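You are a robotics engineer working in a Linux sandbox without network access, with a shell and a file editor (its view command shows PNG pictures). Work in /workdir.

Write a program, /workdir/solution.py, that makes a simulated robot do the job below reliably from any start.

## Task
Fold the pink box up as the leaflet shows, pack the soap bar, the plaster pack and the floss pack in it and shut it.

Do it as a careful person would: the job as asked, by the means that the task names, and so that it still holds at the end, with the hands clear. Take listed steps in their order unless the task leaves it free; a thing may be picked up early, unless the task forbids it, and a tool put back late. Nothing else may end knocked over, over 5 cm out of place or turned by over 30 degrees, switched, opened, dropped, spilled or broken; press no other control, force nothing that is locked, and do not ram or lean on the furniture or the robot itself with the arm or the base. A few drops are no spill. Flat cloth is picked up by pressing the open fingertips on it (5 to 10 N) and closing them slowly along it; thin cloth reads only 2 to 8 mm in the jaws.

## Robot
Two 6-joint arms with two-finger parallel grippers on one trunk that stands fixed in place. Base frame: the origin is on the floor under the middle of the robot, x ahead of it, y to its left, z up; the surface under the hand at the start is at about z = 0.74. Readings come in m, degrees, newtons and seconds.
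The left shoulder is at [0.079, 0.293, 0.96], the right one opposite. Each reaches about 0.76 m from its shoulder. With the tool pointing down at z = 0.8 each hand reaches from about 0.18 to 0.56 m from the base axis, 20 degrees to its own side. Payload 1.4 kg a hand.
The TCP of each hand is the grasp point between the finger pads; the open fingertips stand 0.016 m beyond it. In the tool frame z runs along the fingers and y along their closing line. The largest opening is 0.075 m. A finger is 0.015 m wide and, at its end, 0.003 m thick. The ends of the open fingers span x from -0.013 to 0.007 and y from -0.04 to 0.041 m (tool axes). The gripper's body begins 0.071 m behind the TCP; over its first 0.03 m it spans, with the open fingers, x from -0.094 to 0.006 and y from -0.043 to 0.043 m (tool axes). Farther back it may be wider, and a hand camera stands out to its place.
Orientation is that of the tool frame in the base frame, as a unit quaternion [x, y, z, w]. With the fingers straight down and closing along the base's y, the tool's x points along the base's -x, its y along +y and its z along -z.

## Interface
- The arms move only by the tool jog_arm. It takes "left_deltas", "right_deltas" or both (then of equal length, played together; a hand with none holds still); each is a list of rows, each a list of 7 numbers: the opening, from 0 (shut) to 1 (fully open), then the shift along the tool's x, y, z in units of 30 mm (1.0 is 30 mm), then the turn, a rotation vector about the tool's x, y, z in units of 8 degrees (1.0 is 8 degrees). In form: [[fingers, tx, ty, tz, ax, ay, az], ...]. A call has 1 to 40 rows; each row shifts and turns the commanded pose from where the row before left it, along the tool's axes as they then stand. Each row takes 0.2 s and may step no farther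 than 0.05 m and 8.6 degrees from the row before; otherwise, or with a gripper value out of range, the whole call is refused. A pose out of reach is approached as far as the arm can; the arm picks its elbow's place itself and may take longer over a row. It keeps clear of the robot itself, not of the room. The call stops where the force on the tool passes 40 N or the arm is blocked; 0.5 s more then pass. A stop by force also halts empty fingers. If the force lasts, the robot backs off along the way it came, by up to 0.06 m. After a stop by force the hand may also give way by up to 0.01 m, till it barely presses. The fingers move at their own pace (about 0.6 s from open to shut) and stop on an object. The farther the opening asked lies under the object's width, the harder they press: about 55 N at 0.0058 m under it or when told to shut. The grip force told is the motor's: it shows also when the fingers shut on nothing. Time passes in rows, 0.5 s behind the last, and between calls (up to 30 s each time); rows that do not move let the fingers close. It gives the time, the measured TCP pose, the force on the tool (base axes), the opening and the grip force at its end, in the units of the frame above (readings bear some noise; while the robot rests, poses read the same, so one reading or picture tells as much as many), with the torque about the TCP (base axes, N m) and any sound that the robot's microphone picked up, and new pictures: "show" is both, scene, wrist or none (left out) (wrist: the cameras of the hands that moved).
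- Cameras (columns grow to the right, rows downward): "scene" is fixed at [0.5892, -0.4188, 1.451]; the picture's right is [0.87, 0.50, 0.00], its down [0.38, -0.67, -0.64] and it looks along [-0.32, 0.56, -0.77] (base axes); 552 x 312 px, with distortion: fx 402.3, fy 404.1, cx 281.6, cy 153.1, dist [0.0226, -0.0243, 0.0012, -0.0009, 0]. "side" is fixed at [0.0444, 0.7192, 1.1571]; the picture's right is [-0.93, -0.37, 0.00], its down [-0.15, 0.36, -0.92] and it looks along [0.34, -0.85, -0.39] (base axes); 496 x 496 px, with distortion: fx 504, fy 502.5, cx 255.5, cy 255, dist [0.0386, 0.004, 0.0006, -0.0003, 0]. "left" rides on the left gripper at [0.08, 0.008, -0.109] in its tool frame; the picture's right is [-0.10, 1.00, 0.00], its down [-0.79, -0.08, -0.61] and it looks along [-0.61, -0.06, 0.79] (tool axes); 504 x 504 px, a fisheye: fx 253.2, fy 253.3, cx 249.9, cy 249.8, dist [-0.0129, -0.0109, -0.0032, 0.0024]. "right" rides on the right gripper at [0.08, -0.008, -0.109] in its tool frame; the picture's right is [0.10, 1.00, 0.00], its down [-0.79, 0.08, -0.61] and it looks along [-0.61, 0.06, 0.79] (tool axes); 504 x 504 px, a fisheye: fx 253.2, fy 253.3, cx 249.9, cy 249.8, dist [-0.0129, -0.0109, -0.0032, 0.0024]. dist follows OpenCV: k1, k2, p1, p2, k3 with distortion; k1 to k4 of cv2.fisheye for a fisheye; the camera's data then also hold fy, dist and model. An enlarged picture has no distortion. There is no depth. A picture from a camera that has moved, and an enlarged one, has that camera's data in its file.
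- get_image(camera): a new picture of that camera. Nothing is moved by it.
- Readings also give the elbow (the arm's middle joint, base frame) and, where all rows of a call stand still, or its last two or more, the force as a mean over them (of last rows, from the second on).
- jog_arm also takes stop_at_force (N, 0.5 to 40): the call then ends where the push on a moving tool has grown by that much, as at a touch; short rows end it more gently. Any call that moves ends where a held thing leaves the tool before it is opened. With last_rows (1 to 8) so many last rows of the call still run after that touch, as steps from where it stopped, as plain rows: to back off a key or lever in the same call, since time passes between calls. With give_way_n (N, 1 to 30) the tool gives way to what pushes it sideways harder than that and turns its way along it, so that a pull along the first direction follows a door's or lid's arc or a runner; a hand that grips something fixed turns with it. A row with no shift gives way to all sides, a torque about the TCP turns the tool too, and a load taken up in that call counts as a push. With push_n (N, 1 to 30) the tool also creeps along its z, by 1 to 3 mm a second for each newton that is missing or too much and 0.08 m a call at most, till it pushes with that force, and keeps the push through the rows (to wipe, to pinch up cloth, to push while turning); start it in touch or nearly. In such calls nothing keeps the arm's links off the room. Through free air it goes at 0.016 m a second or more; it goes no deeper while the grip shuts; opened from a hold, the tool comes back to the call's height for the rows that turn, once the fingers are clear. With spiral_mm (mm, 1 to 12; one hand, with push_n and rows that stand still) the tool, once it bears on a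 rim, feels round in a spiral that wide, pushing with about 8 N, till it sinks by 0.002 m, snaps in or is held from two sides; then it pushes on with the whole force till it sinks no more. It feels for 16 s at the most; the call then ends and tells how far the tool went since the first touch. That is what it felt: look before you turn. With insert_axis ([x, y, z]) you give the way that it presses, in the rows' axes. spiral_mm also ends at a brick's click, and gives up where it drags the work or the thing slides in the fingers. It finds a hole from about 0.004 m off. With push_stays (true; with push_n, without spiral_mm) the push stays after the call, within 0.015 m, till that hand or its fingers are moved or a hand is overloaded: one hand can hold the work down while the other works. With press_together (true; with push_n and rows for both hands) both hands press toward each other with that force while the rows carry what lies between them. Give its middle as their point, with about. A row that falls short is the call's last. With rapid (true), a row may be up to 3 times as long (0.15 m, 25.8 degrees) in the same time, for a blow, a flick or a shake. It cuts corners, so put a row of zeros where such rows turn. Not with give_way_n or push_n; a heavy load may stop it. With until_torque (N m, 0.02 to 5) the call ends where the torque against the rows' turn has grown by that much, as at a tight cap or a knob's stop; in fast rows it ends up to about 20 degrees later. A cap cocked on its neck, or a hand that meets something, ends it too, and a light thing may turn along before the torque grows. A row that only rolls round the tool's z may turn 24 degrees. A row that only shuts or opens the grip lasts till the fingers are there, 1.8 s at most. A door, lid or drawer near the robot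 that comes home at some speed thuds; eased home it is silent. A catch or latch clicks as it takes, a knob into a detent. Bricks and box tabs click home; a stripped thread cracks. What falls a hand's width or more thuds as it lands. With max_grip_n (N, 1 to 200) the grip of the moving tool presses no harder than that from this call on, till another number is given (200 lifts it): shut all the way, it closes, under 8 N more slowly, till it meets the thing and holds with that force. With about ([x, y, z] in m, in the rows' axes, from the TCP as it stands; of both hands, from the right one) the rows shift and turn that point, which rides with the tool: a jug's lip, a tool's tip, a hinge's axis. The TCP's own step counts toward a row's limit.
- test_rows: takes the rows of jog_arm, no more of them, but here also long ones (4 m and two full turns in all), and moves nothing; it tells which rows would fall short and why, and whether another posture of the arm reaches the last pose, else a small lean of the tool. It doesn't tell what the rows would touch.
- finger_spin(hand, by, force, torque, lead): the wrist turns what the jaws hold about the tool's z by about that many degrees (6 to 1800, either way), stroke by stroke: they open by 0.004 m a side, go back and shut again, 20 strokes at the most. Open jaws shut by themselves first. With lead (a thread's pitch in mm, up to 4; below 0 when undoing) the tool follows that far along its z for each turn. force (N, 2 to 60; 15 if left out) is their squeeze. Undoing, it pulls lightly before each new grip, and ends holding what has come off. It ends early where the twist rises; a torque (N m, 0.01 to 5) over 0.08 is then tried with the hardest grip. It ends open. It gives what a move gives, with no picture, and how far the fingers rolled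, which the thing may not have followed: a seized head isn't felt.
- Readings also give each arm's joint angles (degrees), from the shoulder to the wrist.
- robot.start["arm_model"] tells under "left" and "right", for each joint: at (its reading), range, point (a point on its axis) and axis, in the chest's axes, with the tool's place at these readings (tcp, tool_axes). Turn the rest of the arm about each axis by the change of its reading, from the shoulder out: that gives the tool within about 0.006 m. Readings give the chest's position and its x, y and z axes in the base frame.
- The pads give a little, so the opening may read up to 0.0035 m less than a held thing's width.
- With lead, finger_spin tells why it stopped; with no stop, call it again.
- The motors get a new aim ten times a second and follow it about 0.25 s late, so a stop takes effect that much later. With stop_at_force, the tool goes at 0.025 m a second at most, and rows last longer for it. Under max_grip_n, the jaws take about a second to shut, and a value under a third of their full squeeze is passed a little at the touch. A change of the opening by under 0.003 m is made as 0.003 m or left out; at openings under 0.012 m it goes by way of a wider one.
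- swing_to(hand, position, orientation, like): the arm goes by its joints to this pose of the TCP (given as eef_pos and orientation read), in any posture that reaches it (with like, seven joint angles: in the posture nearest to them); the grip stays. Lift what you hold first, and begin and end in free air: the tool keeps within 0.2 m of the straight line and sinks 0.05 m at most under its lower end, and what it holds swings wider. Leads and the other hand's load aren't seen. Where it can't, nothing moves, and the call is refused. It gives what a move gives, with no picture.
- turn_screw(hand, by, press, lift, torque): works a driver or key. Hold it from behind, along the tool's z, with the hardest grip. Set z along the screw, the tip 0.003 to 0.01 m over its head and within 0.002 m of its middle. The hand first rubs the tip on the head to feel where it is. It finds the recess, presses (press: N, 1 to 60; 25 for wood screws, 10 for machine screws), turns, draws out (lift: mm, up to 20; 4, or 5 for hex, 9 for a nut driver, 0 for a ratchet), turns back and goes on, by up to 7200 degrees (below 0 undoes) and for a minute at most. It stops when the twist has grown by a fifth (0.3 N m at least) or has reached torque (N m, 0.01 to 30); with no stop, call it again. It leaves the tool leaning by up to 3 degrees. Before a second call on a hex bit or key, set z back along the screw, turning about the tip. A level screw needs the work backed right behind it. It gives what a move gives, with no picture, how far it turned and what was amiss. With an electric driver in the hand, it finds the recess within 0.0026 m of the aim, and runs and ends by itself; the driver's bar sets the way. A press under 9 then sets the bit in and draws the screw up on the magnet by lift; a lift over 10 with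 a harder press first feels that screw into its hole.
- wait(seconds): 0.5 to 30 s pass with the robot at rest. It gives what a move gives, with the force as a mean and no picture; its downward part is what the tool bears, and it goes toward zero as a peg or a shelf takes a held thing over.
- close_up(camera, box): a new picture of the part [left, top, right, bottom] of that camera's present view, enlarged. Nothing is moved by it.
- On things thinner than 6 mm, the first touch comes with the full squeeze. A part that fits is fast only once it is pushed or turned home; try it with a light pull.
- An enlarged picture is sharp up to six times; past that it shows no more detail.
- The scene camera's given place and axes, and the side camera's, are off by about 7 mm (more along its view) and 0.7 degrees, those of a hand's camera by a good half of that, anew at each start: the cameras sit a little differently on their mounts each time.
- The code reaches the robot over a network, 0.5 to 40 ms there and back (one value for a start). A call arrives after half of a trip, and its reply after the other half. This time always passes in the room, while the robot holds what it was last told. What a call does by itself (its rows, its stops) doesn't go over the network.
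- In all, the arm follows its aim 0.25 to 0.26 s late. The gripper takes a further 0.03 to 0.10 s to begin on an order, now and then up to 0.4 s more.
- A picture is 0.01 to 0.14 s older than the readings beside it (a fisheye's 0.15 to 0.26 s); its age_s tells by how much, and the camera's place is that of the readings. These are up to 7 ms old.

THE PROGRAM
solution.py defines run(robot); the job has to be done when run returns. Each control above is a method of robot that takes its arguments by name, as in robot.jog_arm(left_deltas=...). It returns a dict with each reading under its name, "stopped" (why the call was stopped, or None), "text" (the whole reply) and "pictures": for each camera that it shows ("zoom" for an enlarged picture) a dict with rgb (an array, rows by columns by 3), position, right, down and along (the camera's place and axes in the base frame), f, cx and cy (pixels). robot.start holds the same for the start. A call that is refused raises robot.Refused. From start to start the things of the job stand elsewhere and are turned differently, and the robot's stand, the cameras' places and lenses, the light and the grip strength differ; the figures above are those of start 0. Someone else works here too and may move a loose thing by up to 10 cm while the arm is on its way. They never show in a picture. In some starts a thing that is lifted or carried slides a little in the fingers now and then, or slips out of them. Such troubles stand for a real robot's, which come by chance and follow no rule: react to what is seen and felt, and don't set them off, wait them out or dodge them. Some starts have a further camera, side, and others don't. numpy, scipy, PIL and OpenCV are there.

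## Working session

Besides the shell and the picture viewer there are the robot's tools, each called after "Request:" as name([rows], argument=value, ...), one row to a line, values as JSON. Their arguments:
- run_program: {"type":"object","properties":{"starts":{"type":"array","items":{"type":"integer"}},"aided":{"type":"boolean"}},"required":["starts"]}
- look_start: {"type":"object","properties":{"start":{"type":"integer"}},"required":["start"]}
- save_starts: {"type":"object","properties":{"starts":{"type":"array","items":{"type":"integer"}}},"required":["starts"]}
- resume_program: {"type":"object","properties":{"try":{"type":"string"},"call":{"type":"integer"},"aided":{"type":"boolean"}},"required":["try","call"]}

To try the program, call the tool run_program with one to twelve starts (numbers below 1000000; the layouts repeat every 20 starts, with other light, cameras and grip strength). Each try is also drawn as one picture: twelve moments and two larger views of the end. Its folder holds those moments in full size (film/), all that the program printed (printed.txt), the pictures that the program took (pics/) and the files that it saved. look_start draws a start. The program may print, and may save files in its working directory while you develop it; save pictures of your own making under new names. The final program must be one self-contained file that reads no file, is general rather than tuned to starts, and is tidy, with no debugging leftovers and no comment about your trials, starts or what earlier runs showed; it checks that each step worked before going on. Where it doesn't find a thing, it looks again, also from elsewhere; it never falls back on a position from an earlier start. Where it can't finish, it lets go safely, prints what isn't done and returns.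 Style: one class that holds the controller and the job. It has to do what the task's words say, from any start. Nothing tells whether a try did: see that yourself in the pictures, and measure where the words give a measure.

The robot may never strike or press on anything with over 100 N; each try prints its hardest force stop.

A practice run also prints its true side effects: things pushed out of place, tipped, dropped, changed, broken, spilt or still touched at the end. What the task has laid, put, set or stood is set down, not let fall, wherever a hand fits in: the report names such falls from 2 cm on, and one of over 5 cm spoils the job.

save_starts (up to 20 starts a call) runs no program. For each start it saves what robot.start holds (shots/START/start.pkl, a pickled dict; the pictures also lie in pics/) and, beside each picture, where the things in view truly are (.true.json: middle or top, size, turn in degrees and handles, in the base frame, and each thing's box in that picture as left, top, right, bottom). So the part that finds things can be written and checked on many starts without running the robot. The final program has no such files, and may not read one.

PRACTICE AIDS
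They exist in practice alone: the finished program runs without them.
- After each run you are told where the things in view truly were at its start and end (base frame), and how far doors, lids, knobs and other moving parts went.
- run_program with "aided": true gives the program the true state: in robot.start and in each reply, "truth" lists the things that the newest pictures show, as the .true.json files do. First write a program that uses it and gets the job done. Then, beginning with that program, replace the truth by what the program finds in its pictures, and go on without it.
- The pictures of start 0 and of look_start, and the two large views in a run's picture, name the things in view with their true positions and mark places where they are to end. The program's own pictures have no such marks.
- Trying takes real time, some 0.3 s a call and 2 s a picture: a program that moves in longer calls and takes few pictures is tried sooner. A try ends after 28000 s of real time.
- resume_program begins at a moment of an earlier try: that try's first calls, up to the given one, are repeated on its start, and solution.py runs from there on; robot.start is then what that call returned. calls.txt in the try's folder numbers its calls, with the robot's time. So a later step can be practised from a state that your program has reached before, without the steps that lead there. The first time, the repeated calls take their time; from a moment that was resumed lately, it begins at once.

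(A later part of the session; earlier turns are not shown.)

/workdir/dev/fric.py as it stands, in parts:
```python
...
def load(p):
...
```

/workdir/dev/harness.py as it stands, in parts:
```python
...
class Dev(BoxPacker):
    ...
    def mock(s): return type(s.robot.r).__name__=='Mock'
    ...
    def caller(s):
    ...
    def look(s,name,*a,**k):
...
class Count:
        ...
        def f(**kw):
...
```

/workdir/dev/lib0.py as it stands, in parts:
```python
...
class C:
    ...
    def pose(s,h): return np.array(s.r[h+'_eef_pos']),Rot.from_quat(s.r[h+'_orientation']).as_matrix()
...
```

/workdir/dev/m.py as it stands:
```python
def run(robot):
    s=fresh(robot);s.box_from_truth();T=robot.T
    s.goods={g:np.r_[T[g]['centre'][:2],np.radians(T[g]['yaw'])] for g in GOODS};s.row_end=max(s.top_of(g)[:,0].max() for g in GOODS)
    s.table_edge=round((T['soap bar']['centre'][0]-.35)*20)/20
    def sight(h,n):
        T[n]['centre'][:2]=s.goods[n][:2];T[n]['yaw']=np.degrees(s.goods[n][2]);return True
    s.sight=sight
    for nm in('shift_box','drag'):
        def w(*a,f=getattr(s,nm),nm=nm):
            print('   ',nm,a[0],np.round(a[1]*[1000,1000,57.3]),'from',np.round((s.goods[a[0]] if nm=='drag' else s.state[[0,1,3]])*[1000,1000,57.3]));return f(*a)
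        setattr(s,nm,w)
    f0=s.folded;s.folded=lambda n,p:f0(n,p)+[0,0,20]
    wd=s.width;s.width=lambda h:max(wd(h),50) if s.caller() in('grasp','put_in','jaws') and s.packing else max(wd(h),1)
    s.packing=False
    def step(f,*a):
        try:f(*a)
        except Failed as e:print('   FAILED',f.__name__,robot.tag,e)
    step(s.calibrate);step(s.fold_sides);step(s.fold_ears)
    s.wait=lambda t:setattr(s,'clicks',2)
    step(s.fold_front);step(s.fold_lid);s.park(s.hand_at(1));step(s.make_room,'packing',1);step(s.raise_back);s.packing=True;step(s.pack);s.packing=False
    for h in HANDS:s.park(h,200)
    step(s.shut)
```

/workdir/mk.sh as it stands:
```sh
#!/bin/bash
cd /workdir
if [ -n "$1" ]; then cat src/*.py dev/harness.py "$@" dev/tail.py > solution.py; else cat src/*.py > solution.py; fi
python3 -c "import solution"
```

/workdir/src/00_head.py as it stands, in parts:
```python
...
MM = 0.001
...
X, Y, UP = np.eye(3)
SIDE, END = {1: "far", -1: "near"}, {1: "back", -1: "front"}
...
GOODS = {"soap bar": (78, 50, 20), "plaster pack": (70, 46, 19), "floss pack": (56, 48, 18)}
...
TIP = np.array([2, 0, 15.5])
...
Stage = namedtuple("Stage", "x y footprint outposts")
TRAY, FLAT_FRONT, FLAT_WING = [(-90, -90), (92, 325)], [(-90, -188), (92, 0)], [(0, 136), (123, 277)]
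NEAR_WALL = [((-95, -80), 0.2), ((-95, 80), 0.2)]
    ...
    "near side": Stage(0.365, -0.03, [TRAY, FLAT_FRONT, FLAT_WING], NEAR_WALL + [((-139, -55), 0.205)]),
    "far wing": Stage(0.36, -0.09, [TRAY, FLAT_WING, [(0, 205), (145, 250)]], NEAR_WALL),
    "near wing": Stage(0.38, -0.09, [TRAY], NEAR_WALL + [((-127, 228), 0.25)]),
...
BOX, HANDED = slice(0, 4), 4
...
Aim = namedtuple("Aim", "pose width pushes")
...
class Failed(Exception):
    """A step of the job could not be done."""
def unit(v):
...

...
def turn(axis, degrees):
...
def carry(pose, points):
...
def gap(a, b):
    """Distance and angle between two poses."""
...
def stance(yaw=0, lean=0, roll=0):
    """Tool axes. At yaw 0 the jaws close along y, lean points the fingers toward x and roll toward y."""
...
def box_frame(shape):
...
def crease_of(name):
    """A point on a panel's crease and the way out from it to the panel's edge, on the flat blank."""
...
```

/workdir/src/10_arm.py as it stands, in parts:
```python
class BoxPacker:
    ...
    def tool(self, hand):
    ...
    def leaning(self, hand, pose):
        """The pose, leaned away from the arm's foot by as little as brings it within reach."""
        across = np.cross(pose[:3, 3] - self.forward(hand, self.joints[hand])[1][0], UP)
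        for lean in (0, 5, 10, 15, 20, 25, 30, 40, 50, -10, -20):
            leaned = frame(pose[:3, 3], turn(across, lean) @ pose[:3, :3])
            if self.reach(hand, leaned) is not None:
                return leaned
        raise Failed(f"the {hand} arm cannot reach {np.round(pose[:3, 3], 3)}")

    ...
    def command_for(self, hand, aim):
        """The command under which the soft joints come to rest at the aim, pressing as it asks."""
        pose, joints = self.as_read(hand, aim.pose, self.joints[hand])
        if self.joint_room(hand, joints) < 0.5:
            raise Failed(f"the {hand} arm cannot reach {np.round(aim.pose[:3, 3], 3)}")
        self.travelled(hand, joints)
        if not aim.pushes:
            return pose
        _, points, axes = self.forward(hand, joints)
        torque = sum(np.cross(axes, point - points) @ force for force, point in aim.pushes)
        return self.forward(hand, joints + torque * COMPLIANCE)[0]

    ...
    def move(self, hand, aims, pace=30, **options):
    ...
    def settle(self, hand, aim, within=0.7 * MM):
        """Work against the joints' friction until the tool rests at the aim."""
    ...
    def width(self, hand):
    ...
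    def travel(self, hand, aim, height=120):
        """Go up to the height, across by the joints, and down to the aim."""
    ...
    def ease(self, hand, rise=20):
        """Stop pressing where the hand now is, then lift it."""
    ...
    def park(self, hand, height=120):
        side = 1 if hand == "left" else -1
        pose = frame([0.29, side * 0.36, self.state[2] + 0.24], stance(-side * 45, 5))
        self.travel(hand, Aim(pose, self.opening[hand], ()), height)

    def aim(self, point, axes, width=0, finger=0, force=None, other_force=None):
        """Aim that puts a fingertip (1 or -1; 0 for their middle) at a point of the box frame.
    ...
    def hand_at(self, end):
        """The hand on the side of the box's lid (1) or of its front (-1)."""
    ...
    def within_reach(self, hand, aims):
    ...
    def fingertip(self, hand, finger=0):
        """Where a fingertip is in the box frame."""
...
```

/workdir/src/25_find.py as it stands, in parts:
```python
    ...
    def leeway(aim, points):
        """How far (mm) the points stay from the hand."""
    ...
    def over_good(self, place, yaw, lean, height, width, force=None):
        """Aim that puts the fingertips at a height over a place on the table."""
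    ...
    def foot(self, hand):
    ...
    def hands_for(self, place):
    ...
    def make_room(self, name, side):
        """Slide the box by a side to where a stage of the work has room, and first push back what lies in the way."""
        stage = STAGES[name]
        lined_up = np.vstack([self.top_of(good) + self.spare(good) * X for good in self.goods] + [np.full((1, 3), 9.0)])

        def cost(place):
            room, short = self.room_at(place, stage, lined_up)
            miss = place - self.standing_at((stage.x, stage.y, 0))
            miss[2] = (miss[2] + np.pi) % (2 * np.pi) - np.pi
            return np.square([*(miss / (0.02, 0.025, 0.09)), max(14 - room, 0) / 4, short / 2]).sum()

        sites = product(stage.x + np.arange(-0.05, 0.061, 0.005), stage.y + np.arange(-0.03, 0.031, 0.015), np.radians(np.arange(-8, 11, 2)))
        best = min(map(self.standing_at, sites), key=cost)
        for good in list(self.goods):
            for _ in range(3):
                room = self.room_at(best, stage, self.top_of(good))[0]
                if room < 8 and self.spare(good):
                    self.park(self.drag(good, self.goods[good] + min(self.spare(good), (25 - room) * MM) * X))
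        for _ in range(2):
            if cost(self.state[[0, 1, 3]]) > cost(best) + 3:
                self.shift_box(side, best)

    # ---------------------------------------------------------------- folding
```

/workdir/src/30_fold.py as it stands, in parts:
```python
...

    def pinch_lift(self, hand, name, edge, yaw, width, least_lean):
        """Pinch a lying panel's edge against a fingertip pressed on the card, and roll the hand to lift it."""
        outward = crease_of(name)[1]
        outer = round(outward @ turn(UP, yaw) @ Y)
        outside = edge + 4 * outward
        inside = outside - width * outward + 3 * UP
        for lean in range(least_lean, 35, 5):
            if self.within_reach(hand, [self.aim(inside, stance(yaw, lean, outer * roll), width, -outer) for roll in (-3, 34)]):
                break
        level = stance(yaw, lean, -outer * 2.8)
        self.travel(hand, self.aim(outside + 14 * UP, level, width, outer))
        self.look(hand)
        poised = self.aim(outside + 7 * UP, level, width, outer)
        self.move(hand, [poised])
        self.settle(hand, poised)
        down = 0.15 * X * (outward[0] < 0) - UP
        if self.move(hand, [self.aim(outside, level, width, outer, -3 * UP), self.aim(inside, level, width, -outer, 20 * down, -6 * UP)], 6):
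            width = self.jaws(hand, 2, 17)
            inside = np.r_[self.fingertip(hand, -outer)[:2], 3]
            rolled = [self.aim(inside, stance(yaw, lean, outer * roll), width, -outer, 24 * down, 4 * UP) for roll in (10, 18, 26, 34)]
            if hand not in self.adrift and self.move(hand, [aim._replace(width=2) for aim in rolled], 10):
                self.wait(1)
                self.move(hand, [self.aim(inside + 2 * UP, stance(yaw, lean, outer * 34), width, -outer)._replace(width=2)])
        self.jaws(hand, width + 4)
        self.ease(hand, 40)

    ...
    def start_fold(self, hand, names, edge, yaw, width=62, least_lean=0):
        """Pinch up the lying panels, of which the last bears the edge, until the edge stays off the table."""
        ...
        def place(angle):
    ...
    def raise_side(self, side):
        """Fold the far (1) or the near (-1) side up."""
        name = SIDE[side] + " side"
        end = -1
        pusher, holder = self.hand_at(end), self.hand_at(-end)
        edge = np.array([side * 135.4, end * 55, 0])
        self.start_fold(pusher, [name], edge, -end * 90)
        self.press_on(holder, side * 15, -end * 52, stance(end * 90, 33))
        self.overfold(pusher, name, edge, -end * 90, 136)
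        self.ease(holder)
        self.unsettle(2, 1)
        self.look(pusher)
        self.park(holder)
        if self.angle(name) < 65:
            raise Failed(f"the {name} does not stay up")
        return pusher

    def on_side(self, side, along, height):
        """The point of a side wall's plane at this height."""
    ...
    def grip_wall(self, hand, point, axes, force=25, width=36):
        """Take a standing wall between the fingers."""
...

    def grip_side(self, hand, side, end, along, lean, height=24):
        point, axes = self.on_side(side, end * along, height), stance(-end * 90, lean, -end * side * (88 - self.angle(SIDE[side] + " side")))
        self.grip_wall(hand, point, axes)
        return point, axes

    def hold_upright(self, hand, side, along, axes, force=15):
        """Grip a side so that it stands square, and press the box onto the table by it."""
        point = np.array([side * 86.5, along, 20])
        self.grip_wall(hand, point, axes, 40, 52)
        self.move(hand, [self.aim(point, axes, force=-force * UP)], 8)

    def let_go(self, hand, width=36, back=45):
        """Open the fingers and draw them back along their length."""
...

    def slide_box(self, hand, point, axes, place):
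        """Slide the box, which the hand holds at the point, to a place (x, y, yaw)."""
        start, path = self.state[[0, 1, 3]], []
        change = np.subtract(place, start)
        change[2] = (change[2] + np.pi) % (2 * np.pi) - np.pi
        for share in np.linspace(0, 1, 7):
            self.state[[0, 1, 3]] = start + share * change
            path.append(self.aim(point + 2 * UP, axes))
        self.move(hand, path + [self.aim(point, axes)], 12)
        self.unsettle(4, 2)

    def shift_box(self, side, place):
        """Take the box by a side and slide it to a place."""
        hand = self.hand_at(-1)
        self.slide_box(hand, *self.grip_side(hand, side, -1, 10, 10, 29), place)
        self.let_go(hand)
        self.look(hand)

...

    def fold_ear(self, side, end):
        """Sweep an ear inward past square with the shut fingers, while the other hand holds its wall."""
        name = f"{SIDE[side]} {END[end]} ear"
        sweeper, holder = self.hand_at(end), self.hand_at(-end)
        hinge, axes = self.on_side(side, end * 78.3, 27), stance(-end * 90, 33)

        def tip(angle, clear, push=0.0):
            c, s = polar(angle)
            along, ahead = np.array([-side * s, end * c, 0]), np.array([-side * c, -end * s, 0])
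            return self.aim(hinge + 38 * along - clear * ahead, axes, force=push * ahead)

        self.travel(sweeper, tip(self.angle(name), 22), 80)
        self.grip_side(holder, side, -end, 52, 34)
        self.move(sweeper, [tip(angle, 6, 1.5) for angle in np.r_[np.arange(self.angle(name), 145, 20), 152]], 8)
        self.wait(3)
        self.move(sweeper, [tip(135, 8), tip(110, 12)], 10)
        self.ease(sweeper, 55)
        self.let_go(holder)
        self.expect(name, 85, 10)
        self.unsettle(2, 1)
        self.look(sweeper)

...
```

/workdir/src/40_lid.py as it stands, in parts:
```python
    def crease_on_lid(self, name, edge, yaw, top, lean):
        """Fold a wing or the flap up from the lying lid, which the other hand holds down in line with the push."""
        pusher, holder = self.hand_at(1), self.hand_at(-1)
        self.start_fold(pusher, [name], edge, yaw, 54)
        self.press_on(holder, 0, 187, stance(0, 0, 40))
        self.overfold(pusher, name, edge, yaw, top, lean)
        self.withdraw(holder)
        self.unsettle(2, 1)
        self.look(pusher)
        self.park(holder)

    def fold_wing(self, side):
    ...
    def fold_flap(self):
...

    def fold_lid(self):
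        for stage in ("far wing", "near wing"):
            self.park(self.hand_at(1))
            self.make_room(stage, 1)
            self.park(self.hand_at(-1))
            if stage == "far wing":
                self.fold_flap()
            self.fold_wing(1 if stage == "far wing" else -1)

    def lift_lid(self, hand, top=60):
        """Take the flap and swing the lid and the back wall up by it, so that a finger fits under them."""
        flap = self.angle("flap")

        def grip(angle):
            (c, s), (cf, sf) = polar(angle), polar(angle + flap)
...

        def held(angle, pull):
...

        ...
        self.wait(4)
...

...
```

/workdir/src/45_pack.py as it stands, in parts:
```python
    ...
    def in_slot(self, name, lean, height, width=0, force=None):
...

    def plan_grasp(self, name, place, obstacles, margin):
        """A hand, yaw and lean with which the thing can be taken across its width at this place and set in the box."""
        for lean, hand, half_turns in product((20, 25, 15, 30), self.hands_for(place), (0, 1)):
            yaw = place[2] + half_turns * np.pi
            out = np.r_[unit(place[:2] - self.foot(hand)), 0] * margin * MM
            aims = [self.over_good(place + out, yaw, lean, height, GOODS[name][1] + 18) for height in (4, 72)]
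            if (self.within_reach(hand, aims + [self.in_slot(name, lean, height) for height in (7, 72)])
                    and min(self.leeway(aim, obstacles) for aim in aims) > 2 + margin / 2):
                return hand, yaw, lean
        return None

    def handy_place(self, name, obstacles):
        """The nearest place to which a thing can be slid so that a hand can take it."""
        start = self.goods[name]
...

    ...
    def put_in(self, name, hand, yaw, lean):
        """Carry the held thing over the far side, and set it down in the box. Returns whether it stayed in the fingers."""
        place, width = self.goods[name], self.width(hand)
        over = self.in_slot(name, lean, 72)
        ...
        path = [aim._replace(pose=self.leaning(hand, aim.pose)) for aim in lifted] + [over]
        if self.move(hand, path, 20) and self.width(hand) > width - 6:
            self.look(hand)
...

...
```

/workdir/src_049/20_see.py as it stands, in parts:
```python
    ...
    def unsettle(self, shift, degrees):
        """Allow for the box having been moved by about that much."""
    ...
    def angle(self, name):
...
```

```bash
cd /workdir && python3 - <<'EOF'
p='src/00_head.py';s=open(p).read()
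a=s.index('TRAY, FLAT_FRONT');b=s.index('    "far wing": Stage')
s=s[:a]+'''TRAY, FLAT_FRONT = [(-90, -90), (92, 325)], [(-90, -188), (92, 0)]
FLAT_SIDE, FLAT_WING = [(0, -138), (150, 134)], [(0, 136), (123, 277)]
NEAR_WALL, NEAR_EDGE = [((-95, -80), 0.2), ((-95, 80), 0.2)], [((-139, -55), 0.205)]
STAGES = {
    "blank": Stage(0.39, -0.03, [TRAY, FLAT_FRONT, FLAT_WING, FLAT_SIDE], NEAR_WALL + NEAR_EDGE),
    "far side": Stage(0.365, -0.03, [TRAY, FLAT_FRONT, FLAT_WING, FLAT_SIDE], NEAR_WALL),
    "near side": Stage(0.365, -0.03, [TRAY, FLAT_FRONT, FLAT_WING], NEAR_WALL + NEAR_EDGE),
'''+s[b:]
open(p,'w').write(s)

p='src/30_fold.py';s=open(p).read()
s=s.replace('''    def pinch_lift(self, hand, name, edge, yaw, width, least_lean):
        """Pinch a lying panel's edge against a fingertip pressed on the card, and roll the hand to lift it."""
        outward = crease_of(name)[1]
        outer = round(outward @ turn(UP, yaw) @ Y)
        outside = edge + 4 * outward
        inside = outside - width * outward + 3 * UP
        for lean in range(least_lean, 35, 5):
            if self.within_reach(hand, [self.aim(inside, stance(yaw, lean, outer * roll), width, -outer) for roll in (-3, 34)]):
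                break
        level = stance(yaw, lean, -outer * 2.8)
        self.travel(hand, self.aim(outside + 14 * UP, level, width, outer))
        self.look(hand)
        poised = self.aim(outside + 7 * UP, level, width, outer)
        self.move(hand, [poised])
        self.settle(hand, poised)
        down = 0.15 * X * (outward[0] < 0) - UP
        if self.move(hand, [self.aim(outside, level, width, outer, -3 * UP), self.aim(inside, level, width, -outer, 20 * down, -6 * UP)], 6):
''','''    def pinch_lean(self, hand, name, edge, yaw, width=62, least=0):
        """The least lean with which the hand can pinch up this edge; None if there is none."""
        outward = crease_of(name)[1]
        outer, inside = round(outward @ turn(UP, yaw) @ Y), edge + (4 - width) * outward + 3 * UP
        for lean in range(least, 35, 5):
            aims = [self.aim(inside, stance(yaw, lean, outer * roll), width, -outer) for roll in (-3, 36)]
            if self.within_reach(hand, aims):
                return lean
        return None

    def pinch_lift(self, hand, name, edge, yaw, width, least_lean):
        """Pinch a lying panel's edge against a fingertip pressed on the card, and roll the hand to lift it."""
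        outward = crease_of(name)[1]
        outer, beyond = round(outward @ turn(UP, yaw) @ Y), edge + 4 * outward
        inside, lean = beyond - width * outward + 3 * UP, self.pinch_lean(hand, name, edge, yaw, width, least_lean)
        if lean is None:
            raise Failed(f"the {name} is out of reach")
        level = stance(yaw, lean, -outer * 2.8)
        self.travel(hand, self.aim(beyond + 14 * UP, level, width, outer))
        self.look(hand)
        poised = self.aim(beyond + 7 * UP, level, width, outer)
        self.move(hand, [poised])
        self.settle(hand, poised)
        down = 0.15 * X * (outward[0] < 0) - UP
        if self.move(hand, [self.aim(beyond, level, width, outer, -3 * UP), self.aim(inside, level, width, -outer, 20 * down, -6 * UP)], 6):
''')
a=s.index('    def slide_box');b=s.index('    def fold_ear(')
s=s[:a]+'''    def slide_box(self, hand, place, holding):
        """Slide the box to a place (x, y, yaw); holding gives the aim by which the hand has it as it then stands."""
        start, path = self.state[[0, 1, 3]], []
        change = np.subtract(place, start)
        change[2] = (change[2] + np.pi) % (2 * np.pi) - np.pi
        for share in np.linspace(0, 1, 7):
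            self.state[[0, 1, 3]] = start + share * change
            path.append(holding())
        self.move(hand, path, 12)

    def shift_box(self, side, place):
        """Slide the box to a place by a side that stands, or (side 0) with two fingertips on its base."""
        hand = self.hand_at(-1)
        if side:
            point, axes = self.grip_side(hand, side, -1, 10, 10, 29)
            self.slide_box(hand, place, lambda: self.aim(point + 2 * UP, axes))
            self.move(hand, [self.aim(point, axes)])
            self.unsettle(4, 2)
            self.let_go(hand)
        else:
            point, axes = np.array([0, 0, 3]), stance(0, 20)
            pull = 4 * box_frame(self.state)[:3, :3].T @ unit([*(place - self.state[[0, 1, 3]])[:2], 0])
            self.travel(hand, self.aim(point + 15 * UP, axes, 70))
            self.move(hand, [self.aim(point, axes, 70, force=-12 * UP)], 6)
            self.slide_box(hand, place, lambda: self.aim(point, axes, 70, force=pull - 12 * UP))
            self.state[:2] += (box_frame(self.state)[:3, :3] @ (self.fingertip(hand) - point))[:2] * MM
            self.unsettle(6, 5)
            self.ease(hand, 80)
        self.look(hand)

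    def fold_sides(self):
        first = 1 if self.state[0] < 0.36 else -1
        if self.pinch_lean(self.hand_at(-1), SIDE[first] + " side", np.array([first * 135.4, -55, 0]), 90) is None:
            self.make_room("blank", 0)
            first = 1 if self.state[0] < 0.36 else -1
        self.raise_side(first)
        self.make_room(SIDE[-first] + " side", first)
        self.raise_side(-first)

'''+s[b:]
open(p,'w').write(s)
p='dev/m.py';s=open(p).read()
s=s.replace("max(wd(h),50) if s.caller() in('grasp','put_in','jaws') and s.packing else","48 if s.opening[h]==0 and s.packing else")
open(p,'w').write(s)
EOF
./mk.sh dev/m.py && (python3 mock.py 0 1 2 3 4 5 6 7 8 9 > /tmp/m1.txt 2>&1 & python3 mock.py 10 11 12 13 14 15 16 17 18 19 > /tmp/m2.txt 2>&1; wait); grep -hv "near:" /tmp/m1.txt /tmp/m2.txt | sed 's/\. */ /g; s/from.*//' | tr -d '\n' | sed 's/start/\nstart/g; s/  */ /g; s/shift_box/S/g'
```

```text
start 0 drag soap bar [506 173 87 ] S 1 [355 -30 4 ] S 1 [335 -90 4 ] S 1 [360 -75 -4 ] S 1 [340 -25 0 ] FAILED pack jaws the left arm cannot reach [0 5 0 0 8] mock time 556
start 1 drag floss pack [ 504 -157 -81 ] S 1 [345 30 178 ] S 1 [340 90 174 ] S 1 [340 60 188 ] S 1 [325 40 176 ] FAILED pack jaws the right arm cannot reach [0 5 0 1 0 8] mock time 563
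start 2 drag floss pack [ 505 -121 -79 ] S 1 [365 -30 0 ] S 1 [345 -90 2 ] S 1 [370 -90 -2 ] S 1 [340 -40 0 ] mock time 577
start 3 drag floss pack [ 495 -157 -116 ] S 1 [345 -30 2 ] S 1 [335 -90 4 ] drag plaster pack [502 -45 -83 ] S 1 [375 -60 0 ] S 1 [340 -40 0 ] mock time 578
start 5 S 1 [365 -30 0 ] S 1 [360 -90 0 ] S 1 [380 -90 0 ] S 1 [360 -40 0 ] FAILED pack jaws the left arm cannot reach [ 0 5 -0 0 8] mock time 544
start 6 drag floss pack [ 499 -120 -66 ] S 1 [350 -30 4 ] FAILED fold_sides park the right arm cannot reach [0 4 0 1 0 8]Traceback (most recent call last): File "/workdir/mock py", line 101, in <module> m=Mock(int(a),'-' not in sys argv);print('
start',a);S run(m);m report();print(' mock time % 0f'%m t) ~~~~~^^^ File "/workdir/solution py", line 1633, in run try: _run(robot) ~~~~^^^^^^^ File "/workdir/solution py", line 1624, in run step(s calibrate);step(s fold_sides);step(s fold_ears) ~~~~^^^^^^^^^^^^^ File "/workdir/solution py", line 1622, in step try:f(*a) ~^^^^ File "/workdir/solution py", line 1230, in fold_ears self fold_ear(side, end) ~~~~~~~~~~~~~^^^^^^^^^^^ File "/workdir/solution py", line 1216, in fold_ear self travel(sweeper, tip(self angle(name), 22), 80) ~~~~~~~~~~~^^^^^^^^^^^^^^^^^^^^^^^^^^^^^^^^^^^^^^^^ File "/workdir/solution py", line 601, in travel 
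start 10 S 1 [365 -30 0 ] S 1 [360 -90 0 ] S 1 [380 -90 0 ] S 1 [360 -40 0 ] drag soap bar [549 44 -82 ] mock time 565
start 11 S 0 [435 -30 4 ] S -1 [395 -30 0 ] S 1 [395 -90 0 ] S 1 [405 -90 -6 ] S 1 [395 -40 0 ] drag plaster pack [ 586 -80 -110 ] drag soap bar [620 155 -55 ] mock time 579
start 12 S 1 [350 -30 2 ] drag plaster pack [501 58 -95 ] S 1 [345 -90 6 ] S 1 [370 -75 -2 ] S 1 [335 -40 0 ] FAILED pack jaws the right arm cannot reach [ 0 5 -0 1 0 8] mock time 522
start 13 S -1 [395 -30 0 ] S 1 [395 -90 0 ] S 1 [405 -90 -6 ] S 1 [395 -40 0 ] drag soap bar [575 18 -61 ] drag floss pack [ 603 -109 -119 ] drag plaster pack [644 164 2 ] mock time 582
start 15 S -1 [395 -30 0 ] S 1 [395 -90 0 ] S 1 [405 -90 -6 ] S 1 [395 -40 0 ] drag plaster pack [ 595 -111 -117 ] drag soap bar [604 71 -52 ] mock time 574
start 16 drag floss pack [ 505 -211 -110 ] S 1 [365 -30 0 ] FAILED fold_sides park the right arm cannot reach [0 4 0 0 8]Traceback (most recent call last): File "/workdir/mock py", line 101, in <module> m=Mock(int(a),'-' not in sys argv);print('
start',a);S run(m);m report();print(' mock time % 0f'%m t) ~~~~~^^^ File "/workdir/solution py", line 1633, in run try: _run(robot) ~~~~^^^^^^^ File "/workdir/solution py", line 1624, in run step(s calibrate);step(s fold_sides);step(s fold_ears) ~~~~^^^^^^^^^^^^^ File "/workdir/solution py", line 1622, in step try:f(*a) ~^^^^ File "/workdir/solution py", line 1230, in fold_ears self fold_ear(side, end) ~~~~~~~~~~~~~^^^^^^^^^^^ File "/workdir/solution py", line 1216, in fold_ear self travel(sweeper, tip(self angle(name), 22), 80) ~~~~~~~~~~~^^^^^^^^^^^^^^^^^^^^^^^^^^^^^^^^^^^^^^^^ File "/workdir/solution py", line 601, in travel 
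```

```bash
cd /workdir && python3 - <<'EOF'
p='dev/m.py';s=open(p).read()
s=s.replace('''        except Failed as e:print('   FAILED',f.__name__,robot.tag,e)''','''        except Failed as e:
            import traceback;print('   FAILED',e,[x.name for x in traceback.extract_tb(e.__traceback__)][1:]);raise''')
s=s.replace("print('   ',nm,a[0],np.round(a[1]*[1000,1000,57.3]),'from',np.round((s.goods[a[0]] if nm=='drag' else s.state[[0,1,3]])*[1000,1000,57.3]))","print(' %s %s(%.0f %.0f %.0f)'%(nm[0].upper(),str(a[0])[:2],*(a[1]*[1000,1000,57.3])),end='')")
open(p,'w').write(s)
p='src/10_arm.py';s=open(p).read()
s=s.replace("{np.round(pose[:3, 3], 3)}","{np.round(pose[:3, 3], 3).tolist()}").replace("{np.round(aim.pose[:3, 3], 3)}","{np.round(aim.pose[:3, 3], 3).tolist()}")
open(p,'w').write(s)
EOF
cat > mk20.sh <<'EOF'
#!/bin/bash
cd /workdir; ./mk.sh dev/m.py && (python3 mock.py $1 0 1 2 3 4 5 6 7 8 9 > /tmp/m1.txt 2>&1 & python3 mock.py $1 10 11 12 13 14 15 16 17 18 19 > /tmp/m2.txt 2>&1; wait); cat /tmp/m1.txt /tmp/m2.txt | sed 's/  near:.*//' | grep -v '^FAILED\|^$' | tr -d '\n' | sed 's/start /\n/g; s/  */ /g' | cut -c1-330
EOF
chmod +x mk20.sh; ./mk20.sh -; python3 -c "
import pickle
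m=pickle.load(open('shots/0/start.pkl','rb'))['arm_model'];print(m['left']['range'],m['right']['range'])"
```

```text
0 D so(506 173 87) S 1(355 -30 4) S 1(335 -90 4) S 1(360 -75 -4) S 1(340 -25 0) FAILED the left arm cannot reach [0.506, 0.013, 0.827] ['pack', 'pack_good', 'put_in', 'leaning'] mock time 509
1 D fl(504 -157 -81) S 1(345 30 178) S 1(340 90 174) S 1(340 60 188) S 1(325 40 176) FAILED the right arm cannot reach [0.504, 0.066, 0.827] ['pack', 'pack_good', 'put_in', 'leaning'] mock time 517
2 D fl(505 -121 -79) S 1(365 -30 0) S 1(345 -90 2) S 1(370 -90 -2) S 1(340 -40 0) mock time 577
3 D fl(495 -157 -116) S 1(345 -30 2) S 1(335 -90 4) D pl(502 -45 -83) S 1(375 -60 0) S 1(340 -40 0) mock time 578
4 S 0(435 -30 4) S -1(395 -30 0) S 1(395 -90 0) S 1(405 -90 -6) S 1(395 -40 0) D pl(571 -30 -110) D fl(616 -110 -128) D so(607 144 -66) mock time 588
5 S 1(365 -30 0) S 1(360 -90 0) S 1(380 -90 0) S 1(360 -40 0) FAILED the left arm cannot reach [0.549, -0.002, 0.827] ['pack', 'pack_good', 'put_in', 'leaning'] mock time 498
6 D fl(499 -120 -66) S 1(350 -30 4) FAILED the right arm cannot reach [0.384, 0.102, 0.824] ['fold_sides', 'make_room', 'w', 'shift_box', 'grip_side', 'grip_wall', 'travel', 'move', 'move', 'move_both', 'command_for'] mock time 89
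7 D fl(491 -178 -124) S 1(340 -30 4) S 1(335 -75 6) S 1(350 -60 -6) S 1(335 -40 0) mock time 573
8 D fl(576 -118 55) S -1(365 -30 0) S 1(360 -90 0) S 1(380 -90 0) S 1(360 -40 0) D pl(559 36 -73) D so(585 198 -83) mock time 586
9 S -1(365 -30 0) S 1(360 -90 0) S 1(380 -90 0) S 1(360 -40 0) D fl(577 -34 -113) D pl(566 64 -76) D so(587 194 -78) mock time 577
10 S 1(365 -30 0) S 1(360 -90 0) S 1(380 -90 0) S 1(360 -40 0) D so(549 44 -82) mock time 565
11 S 0(435 -30 4) S -1(395 -30 0) S 1(395 -90 0) S 1(405 -90 -6) S 1(395 -40 0) D pl(586 -80 -110) D so(620 155 -55) mock time 579
12 S 1(350 -30 2) D pl(501 58 -95) S 1(345 -90 6) S 1(370 -75 -2) S 1(335 -40 0) FAILED the right arm cannot reach [0.494, -0.062, 0.827] ['pack', 'pack_good', 'put_in', 'leaning'] mock time 475
13 S -1(395 -30 0) S 1(395 -90 0) S 1(405 -90 -6) S 1(395 -40 0) D so(575 18 -61) D fl(603 -109 -119) D pl(644 164 2) mock time 582
14 S 1(355 -30 0) S 1(350 -75 0) S 1(345 -75 -8) S 1(325 -40 0) mock time 557
15 S -1(395 -30 0) S 1(395 -90 0) S 1(405 -90 -6) S 1(395 -40 0) D pl(595 -111 -117) D so(604 71 -52) mock time 574
16 D fl(505 -211 -110) S 1(365 -30 0) FAILED the right arm cannot reach [0.448, 0.032, 0.824] ['fold_sides', 'make_room', 'w', 'shift_box', 'grip_side', 'grip_wall', 'travel', 'move', 'move', 'move_both', 'command_for'] mock time 86
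17 D fl(496 -231 -68) S 1(350 -30 2) S 1(340 -75 2) S 1(360 -75 -4) S 1(340 -40 2) mock time 569
18 S 1(365 -30 0) FAILED the right arm cannot reach [0.45, 0.03, 0.824] ['fold_sides', 'make_room', 'w', 'shift_box', 'grip_side', 'grip_wall', 'travel', 'move', 'move', 'move_both', 'command_for'] mock time 75
19 S 1(350 -30 6) FAILED the right arm cannot reach [0.417, 0.06, 0.824] ['fold_sides', 'make_room', 'w', 'shift_box', 'grip_side', 'grip_wall', 'travel', 'move', 'move', 'move_both', 'command_for'] mock time 75
[[-148.0, 173.0], [-88.0, 118.0], [0.0, 0.0], [2.0, 175.0], [-88.0, 88.0], [2.0, 178.0], [-118.0, 118.0]] [[-148.0, 173.0], [-88.0, 118.0], [0.0, 0.0], [2.0, 175.0], [-88.0, 88.0], [2.0, 178.0], [-118.0, 118.0]]
```

```bash
cd /workdir && python3 - <<'EOF'
p='src/45_pack.py';s=open(p).read()
a=s.index('    def plan_grasp');b=s.index('    def handy_place')
s=s[:a]+'''    def plan_grasp(self, name, place, obstacles, margin):
        """A hand, yaw and lean with which the thing can be taken across its width at this place and set in the box."""
        for lean, hand in product((20, 25, 15, 30), self.hands_for(place)):
            out = np.r_[unit(place[:2] - self.foot(hand)), 0]
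            yaw = place[2] + np.pi * (out @ turn(UP, np.degrees(place[2])) @ X < 0)
            for yaw in (yaw, yaw + np.pi):
                aims = [self.over_good(place + out * margin * MM, yaw, lean, height, GOODS[name][1] + 18) for height in (4, 72)]
                if (self.within_reach(hand, aims + [self.in_slot(name, lean, height) for height in (7, 72)])
                        and min(self.leeway(aim, obstacles) for aim in aims) > 2 + margin / 2):
                    return hand, yaw, lean
        return None

'''+s[b:]
a=s.index('        place, width = self.goods[name], self.width(hand)');b=s.index('        if self.move(hand, path, 20)')
s=s[:a]+'''        place, width, box = self.goods[name], self.width(hand), box_frame(self.state)
        beside = place[:2] - max(box[:2, 1] @ (place[:2] - box[:2, 3]) - 40 * MM, 0) * box[:2, 1]
        turned = (np.arctan2(box[1, 0], box[0, 0]) - yaw + np.pi) % (2 * np.pi) - np.pi
        lifted = self.over_good(place, yaw, lean, 72, 0), self.over_good(beside, yaw + 0.2 * turned, lean, 72, 0)
        path = [aim._replace(pose=self.leaning(hand, aim.pose)) for aim in lifted] + [self.in_slot(name, lean, 72)]
'''+s[b:]
open(p,'w').write(s)

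p='src/30_fold.py';s=open(p).read()
a=s.index('    def grip_side');b=s.index('    def hold_upright')
s=s[:a]+'''    def side_grip(self, side, end, along, lean, height):
        """The point and the tool axes with which the hand at that end grips a side."""
        return self.on_side(side, end * along, height), stance(-end * 90, lean, -end * side * (88 - self.angle(SIDE[side] + " side")))

'''+s[b:]
s=s.replace("self.grip_side(holder, side, -end, 52, 34)","self.grip_wall(holder, *self.side_grip(side, -end, 52, 34, 24))")
a=s.index('    def slide_box');b=s.index('    def fold_sides')
s=s[:a]+'''    def sliding(self, place, aim):
        """The aim, carried along with the box on its way to a place (x, y, yaw)."""
        start = box_frame(self.state)
        change = place - self.state[[0, 1, 3]]
        change[2] = (change[2] + np.pi) % (2 * np.pi) - np.pi
        path = []
        for share in np.linspace(0, 1, 7):
            x, y, yaw = self.state[[0, 1, 3]] + share * change
            motion = box_frame([x, y, self.state[2], yaw, self.state[HANDED]]) @ np.linalg.inv(start)
            path.append(Aim(motion @ aim.pose, aim.width, [(force, carry(motion, point)) for force, point in aim.pushes]))
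        return path

    def shift_box(self, side, place):
        """Slide the box to a place by a side that stands."""
        for lean, end in product((10, 20, 30), (-1, 1)):
            hand, (point, axes) = self.hand_at(end), self.side_grip(side, end, 10, lean, 29)
            if self.within_reach(hand, self.sliding(place, self.aim(point - 45 * axes[:, 2], axes))[::3]):
                break
        self.park(self.hand_at(-end))
        self.grip_wall(hand, point, axes)
        self.move(hand, self.sliding(place, self.aim(point + 2 * UP, axes)), 12)
        self.state[[0, 1, 3]] = place
        self.move(hand, [self.aim(point, axes)])
        self.unsettle(4, 2)
        self.let_go(hand)
        self.look(hand)
        return hand

    def drag_blank(self, place):
        """Slide the flat blank to a place with two fingertips on its base."""
        hand, point, axes = self.hands_for(self.state)[0], np.array([0, 0, 3]), stance(0, 24)
        pull = 4 * box_frame(self.state)[:3, :3].T @ unit([*(place[:2] - self.state[:2]), 0])
        self.travel(hand, self.aim(point + 15 * UP, axes, 70))
        self.move(hand, [self.aim(point, axes, 70, force=-12 * UP)], 6)
        self.move(hand, self.sliding(place, self.aim(point, axes, 70, force=pull - 12 * UP)), 10)
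        self.state[[0, 1, 3]] = *carry(self.tool(hand), TIP * MM)[:2], place[2]
        self.unsettle(6, 5)
        self.ease(hand, 90)
        self.look(hand)
        return hand

'''+s[b:]
open(p,'w').write(s)

p='src/25_find.py';s=open(p).read()
s=s.replace('''                self.shift_box(side, best)
''','''                self.park(self.shift_box(side, best) if side else self.drag_blank(best))
''').replace('''"""Slide the box by a side to where a stage''','''"""Slide the box by a side (0: flat) to where a stage''')
open(p,'w').write(s)

p='src/10_arm.py';s=open(p).read()
s=s.replace('''        self.travel(hand, Aim(pose, self.opening[hand], ()), height)

''','''        if hand in self.adrift or gap(self.tool(hand), pose)[0] > 0.03:
            self.travel(hand, Aim(pose, self.opening[hand], ()), height)

''')
open(p,'w').write(s)
p='src/40_lid.py';s=open(p).read()
a=s.index('    def fold_lid');b=s.index('    def lift_lid')
s=s[:a]+'''    def fold_lid(self):
        self.make_room("far wing", 1)
        self.fold_flap()
        self.fold_wing(1)
        self.make_room("near wing", 1)
        self.fold_wing(-1)

'''+s[b:]
s=s.replace('''        self.start_fold(pusher, [name], edge, yaw, 54)''','''        self.park(holder)
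        self.start_fold(pusher, [name], edge, yaw, 54)''')
open(p,'w').write(s)
p='dev/m.py';s=open(p).read()
s=s.replace("for nm in('shift_box','drag'):","for nm in('shift_box','drag','drag_blank'):").replace("str(a[0])[:2],*(a[1]*","str(a[0])[:2],*(a[-1]*")
open(p,'w').write(s)
EOF
./mk20.sh; grep -h "near:" /tmp/m1.txt /tmp/m2.txt | sed 's/.*near: t=[0-9]* //' | awk '{v=$NF; $NF=""; k=$0; if(!(k in m)||v<m[k])m[k]=v; c[k]++} END{for(k in m)print k, m[k], "x"c[k]}' | sort | grep -v "^$" | head -150
```

```text
0 D so(506 173 87) S 1(355 -30 4) S 1(335 -90 4) S 1(360 -75 -4) S 1(340 -25 0) mock time 566
1 D fl(504 -157 -81) S 1(345 30 178) S 1(340 90 174) S 1(340 60 188) S 1(325 40 176) mock time 574
2 D fl(505 -121 -79) S 1(365 -30 0) S 1(345 -90 2) S 1(370 -90 -2) S 1(340 -40 0) mock time 580
3 D fl(495 -157 -116) S 1(345 -30 2) S 1(335 -90 4) D pl(502 -45 -83) S 1(375 -60 0) S 1(340 -40 0) mock time 581
4 D [ (435 -30 4) S -1(395 -30 0) S 1(395 -90 0) S 1(405 -90 -6) S 1(395 -40 0) D pl(571 -30 -110) D fl(616 -110 -128) D so(607 144 -66) mock time 596
5 S 1(365 -30 0) S 1(360 -90 0) S 1(380 -90 0) S 1(360 -40 0) mock time 558
6 D fl(499 -120 -66) S 1(350 -30 4) S 1(345 -120 2) S 1(365 -75 -2) S 1(335 -40 0) mock time 581
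7 D fl(491 -178 -124) S 1(340 -30 4) S 1(335 -75 6) S 1(350 -60 -6) S 1(335 -40 0) mock time 577
8 D fl(576 -118 55) S -1(365 -30 0) S 1(360 -90 0) S 1(380 -90 0) S 1(360 -40 0) D pl(559 36 -73) D so(585 198 -83) mock time 592
9 S -1(365 -30 0) S 1(360 -90 0) S 1(380 -90 0) S 1(360 -40 0) D fl(577 -34 -113) D pl(566 64 -76) D so(587 194 -78) mock time 582
10 S 1(365 -30 0) S 1(360 -90 0) S 1(380 -90 0) S 1(360 -40 0) D so(549 44 -82) mock time 570
11 D [ (435 -30 4) S -1(395 -30 0) S 1(395 -90 0) S 1(405 -90 -6) S 1(395 -40 0) D pl(586 -80 -110) D so(620 155 -55) mock time 589
12 S 1(350 -30 2) D pl(501 58 -95) S 1(345 -90 6) S 1(370 -75 -2) S 1(335 -40 0) mock time 567
13 S -1(395 -30 0) S 1(395 -90 0) S 1(405 -90 -6) S 1(395 -40 0) D so(575 18 -61) D fl(603 -109 -119) D pl(644 164 2) mock time 588
14 S 1(355 -30 0) S 1(350 -75 0) S 1(345 -75 -8) S 1(325 -40 0) mock time 561
15 S -1(395 -30 0) S 1(395 -90 0) S 1(405 -90 -6) S 1(395 -40 0) D pl(595 -111 -117) D so(604 71 -52) mock time 580
16 D fl(505 -211 -110) S 1(365 -30 0) S 1(360 -90 0) S 1(380 -90 0) S 1(360 -40 0) D so(552 71 -88) mock time 581
17 D fl(496 -231 -68) S 1(350 -30 2) S 1(340 -75 2) S 1(360 -75 -4) S 1(340 -40 2) mock time 574
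18 S 1(365 -30 0) S 1(360 -90 0) S 1(380 -90 0) S 1(360 -40 0) D pl(541 4 -99) mock time 566
19 S 1(350 -30 6) S 1(340 -90 2) S 1(375 -120 0) S 1(345 -40 2) mock time 566
bear: far front ear / leftbody  -4 x1
bear: far front ear / rightbody  -4 x19
bear: near front ear / leftmid1  -1 x1
bear: near front ear / rightmid-1  -1 x19
calibrate: hands / rightroot1-arm  4 x1
calibrate: plate / rightmid1  -4 x2
calibrate: plate / rightroot1  6 x1
drag: far wing / leftcam  -14 x9
drag: flap / leftcam  -9 x5
drag: floss pack / righttip-1  -3 x3
drag: floss pack / righttip1  -3 x8
drag: hands / leftroot-1-arm  28 x1
drag: hands / rightroot-1  -4 x1
drag: lid / leftcam  -12 x6
drag: lid / leftroot-1  -1 x1
drag: plaster pack / lefttip-1  -2 x4
drag: plaster pack / lefttip1  -3 x2
drag: plaster pack / righttip-1  -3 x2
drag: plaster pack / righttip1  -2 x1
drag: soap bar / lefttip-1  -4 x7
drag: soap bar / lefttip1  -3 x2
fold_ear: hands / leftroot-1  13 x1
fold_ear: hands / rightroot-1  13 x19
fold_ear: plate / leftbody  3 x2
go_over: flap / leftcam  0 x2
grasp: far wing / leftcam  1 x1
grasp: lid / leftcam  1 x1
grip_wall: plaster pack / lefttip1  0 x1
grip_wall: plaster pack / righttip-1  0 x2
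grip_wall: plate / leftcam  3 x2
grip_wall: plate / rightcam  -14 x1
grip_wall: soap bar / lefttip1  3 x1
hook_inner_wall: hands / leftbody  24 x1
hook_inner_wall: hands / rightbody  24 x19
jaws: far front ear / leftroot1  -7 x1
jaws: far front ear / rightroot-1  -7 x19
jaws: near front ear / leftmid1  -1 x1
jaws: near front ear / rightmid-1  -1 x19
jaws: plaster pack / lefttip1  0 x1
jaws: plaster pack / righttip-1  0 x2
jaws: plate / leftcam  -9 x6
jaws: plate / rightcam  -16 x9
jaws: soap bar / lefttip1  3 x1
lift_lid: plate / leftcam  8 x1
lift_lid: plate / rightcam  -9 x1
lock_front: far front ear / leftbody  -4 x1
lock_front: far front ear / rightbody  -4 x19
lock_front: near front ear / leftmid1  1 x1
lock_front: near front ear / rightmid-1  1 x19
lower_lid: far wing / leftroot1  -5 x19
lower_lid: far wing / rightroot-1  -5 x1
lower_lid: flap / leftmotor  -29 x19
lower_lid: flap / rightmotor  -29 x1
lower_lid: lid / leftmotor  -28 x19
lower_lid: lid / rightmotor  -28 x1
lower_lid: near wing / leftstalk  -5 x19
lower_lid: near wing / rightstalk  -5 x1
lower_lid: plate / rightcam  -3 x1
overfold: hands / leftroot-1  11 x6
overfold: hands / leftroot1  11 x13
overfold: hands / rightroot-1  11 x1
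overfold: plaster pack / righttip-1  2 x1
overfold: plate / leftroot-1  6 x1
overfold: plate / rightroot1  1 x2
park: hands / leftcam  7 x1
park: hands / leftmid1  21 x1
park: hands / rightmid-1  21 x16
park: hands / rightmid1  21 x2
pinch_lift: far front ear / leftmid-1  1 x1
pinch_lift: far front ear / rightmid1  1 x19
pinch_lift: plate / leftroot-1  6 x1
pinch_lift: plate / rightroot1  0 x2
press_on: hands / leftmid-1  22 x2
press_on: hands / leftmid1  22 x17
press_on: hands / rightmid-1  22 x1
put_in: far wing / leftcam  -7 x9
put_in: inner wall / rightroot-1  2 x3
put_in: lid / leftcam  1 x1
put_in: plate / leftcam  -9 x6
put_in: plate / rightcam  -16 x9
put_in: wall top / rightroot-1  2 x3
raise_back: far wing / leftroot-1  -5 x19
raise_back: far wing / rightroot1  -5 x1
raise_back: flap / leftmotor  -29 x19
raise_back: flap / rightmotor  -29 x1
raise_back: lid / leftmotor  -17 x19
raise_back: lid / rightmotor  -17 x1
raise_back: near wing / leftstalk  -6 x19
raise_back: near wing / rightstalk  -6 x1
raise_back: plate / rightcam  -4 x1
raise_side: hands / leftroot-1  16 x1
raise_side: hands / rightroot-1  16 x19
roll_front: far front ear / leftroot1  -0 x1
roll_front: far front ear / rightroot-1  -0 x19
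roll_front: hands / leftroot1  26 x19
roll_front: hands / rightroot-1  26 x1
start_fold: plate / leftcam  -4 x4
start_fold: plate / rightcam  -4 x1
tuck_flap: far wing / leftroot1  -5 x19
tuck_flap: far wing / rightroot-1  -5 x1
withdraw: hands / leftbody  30 x1
withdraw: hands / rightbody  30 x19
```

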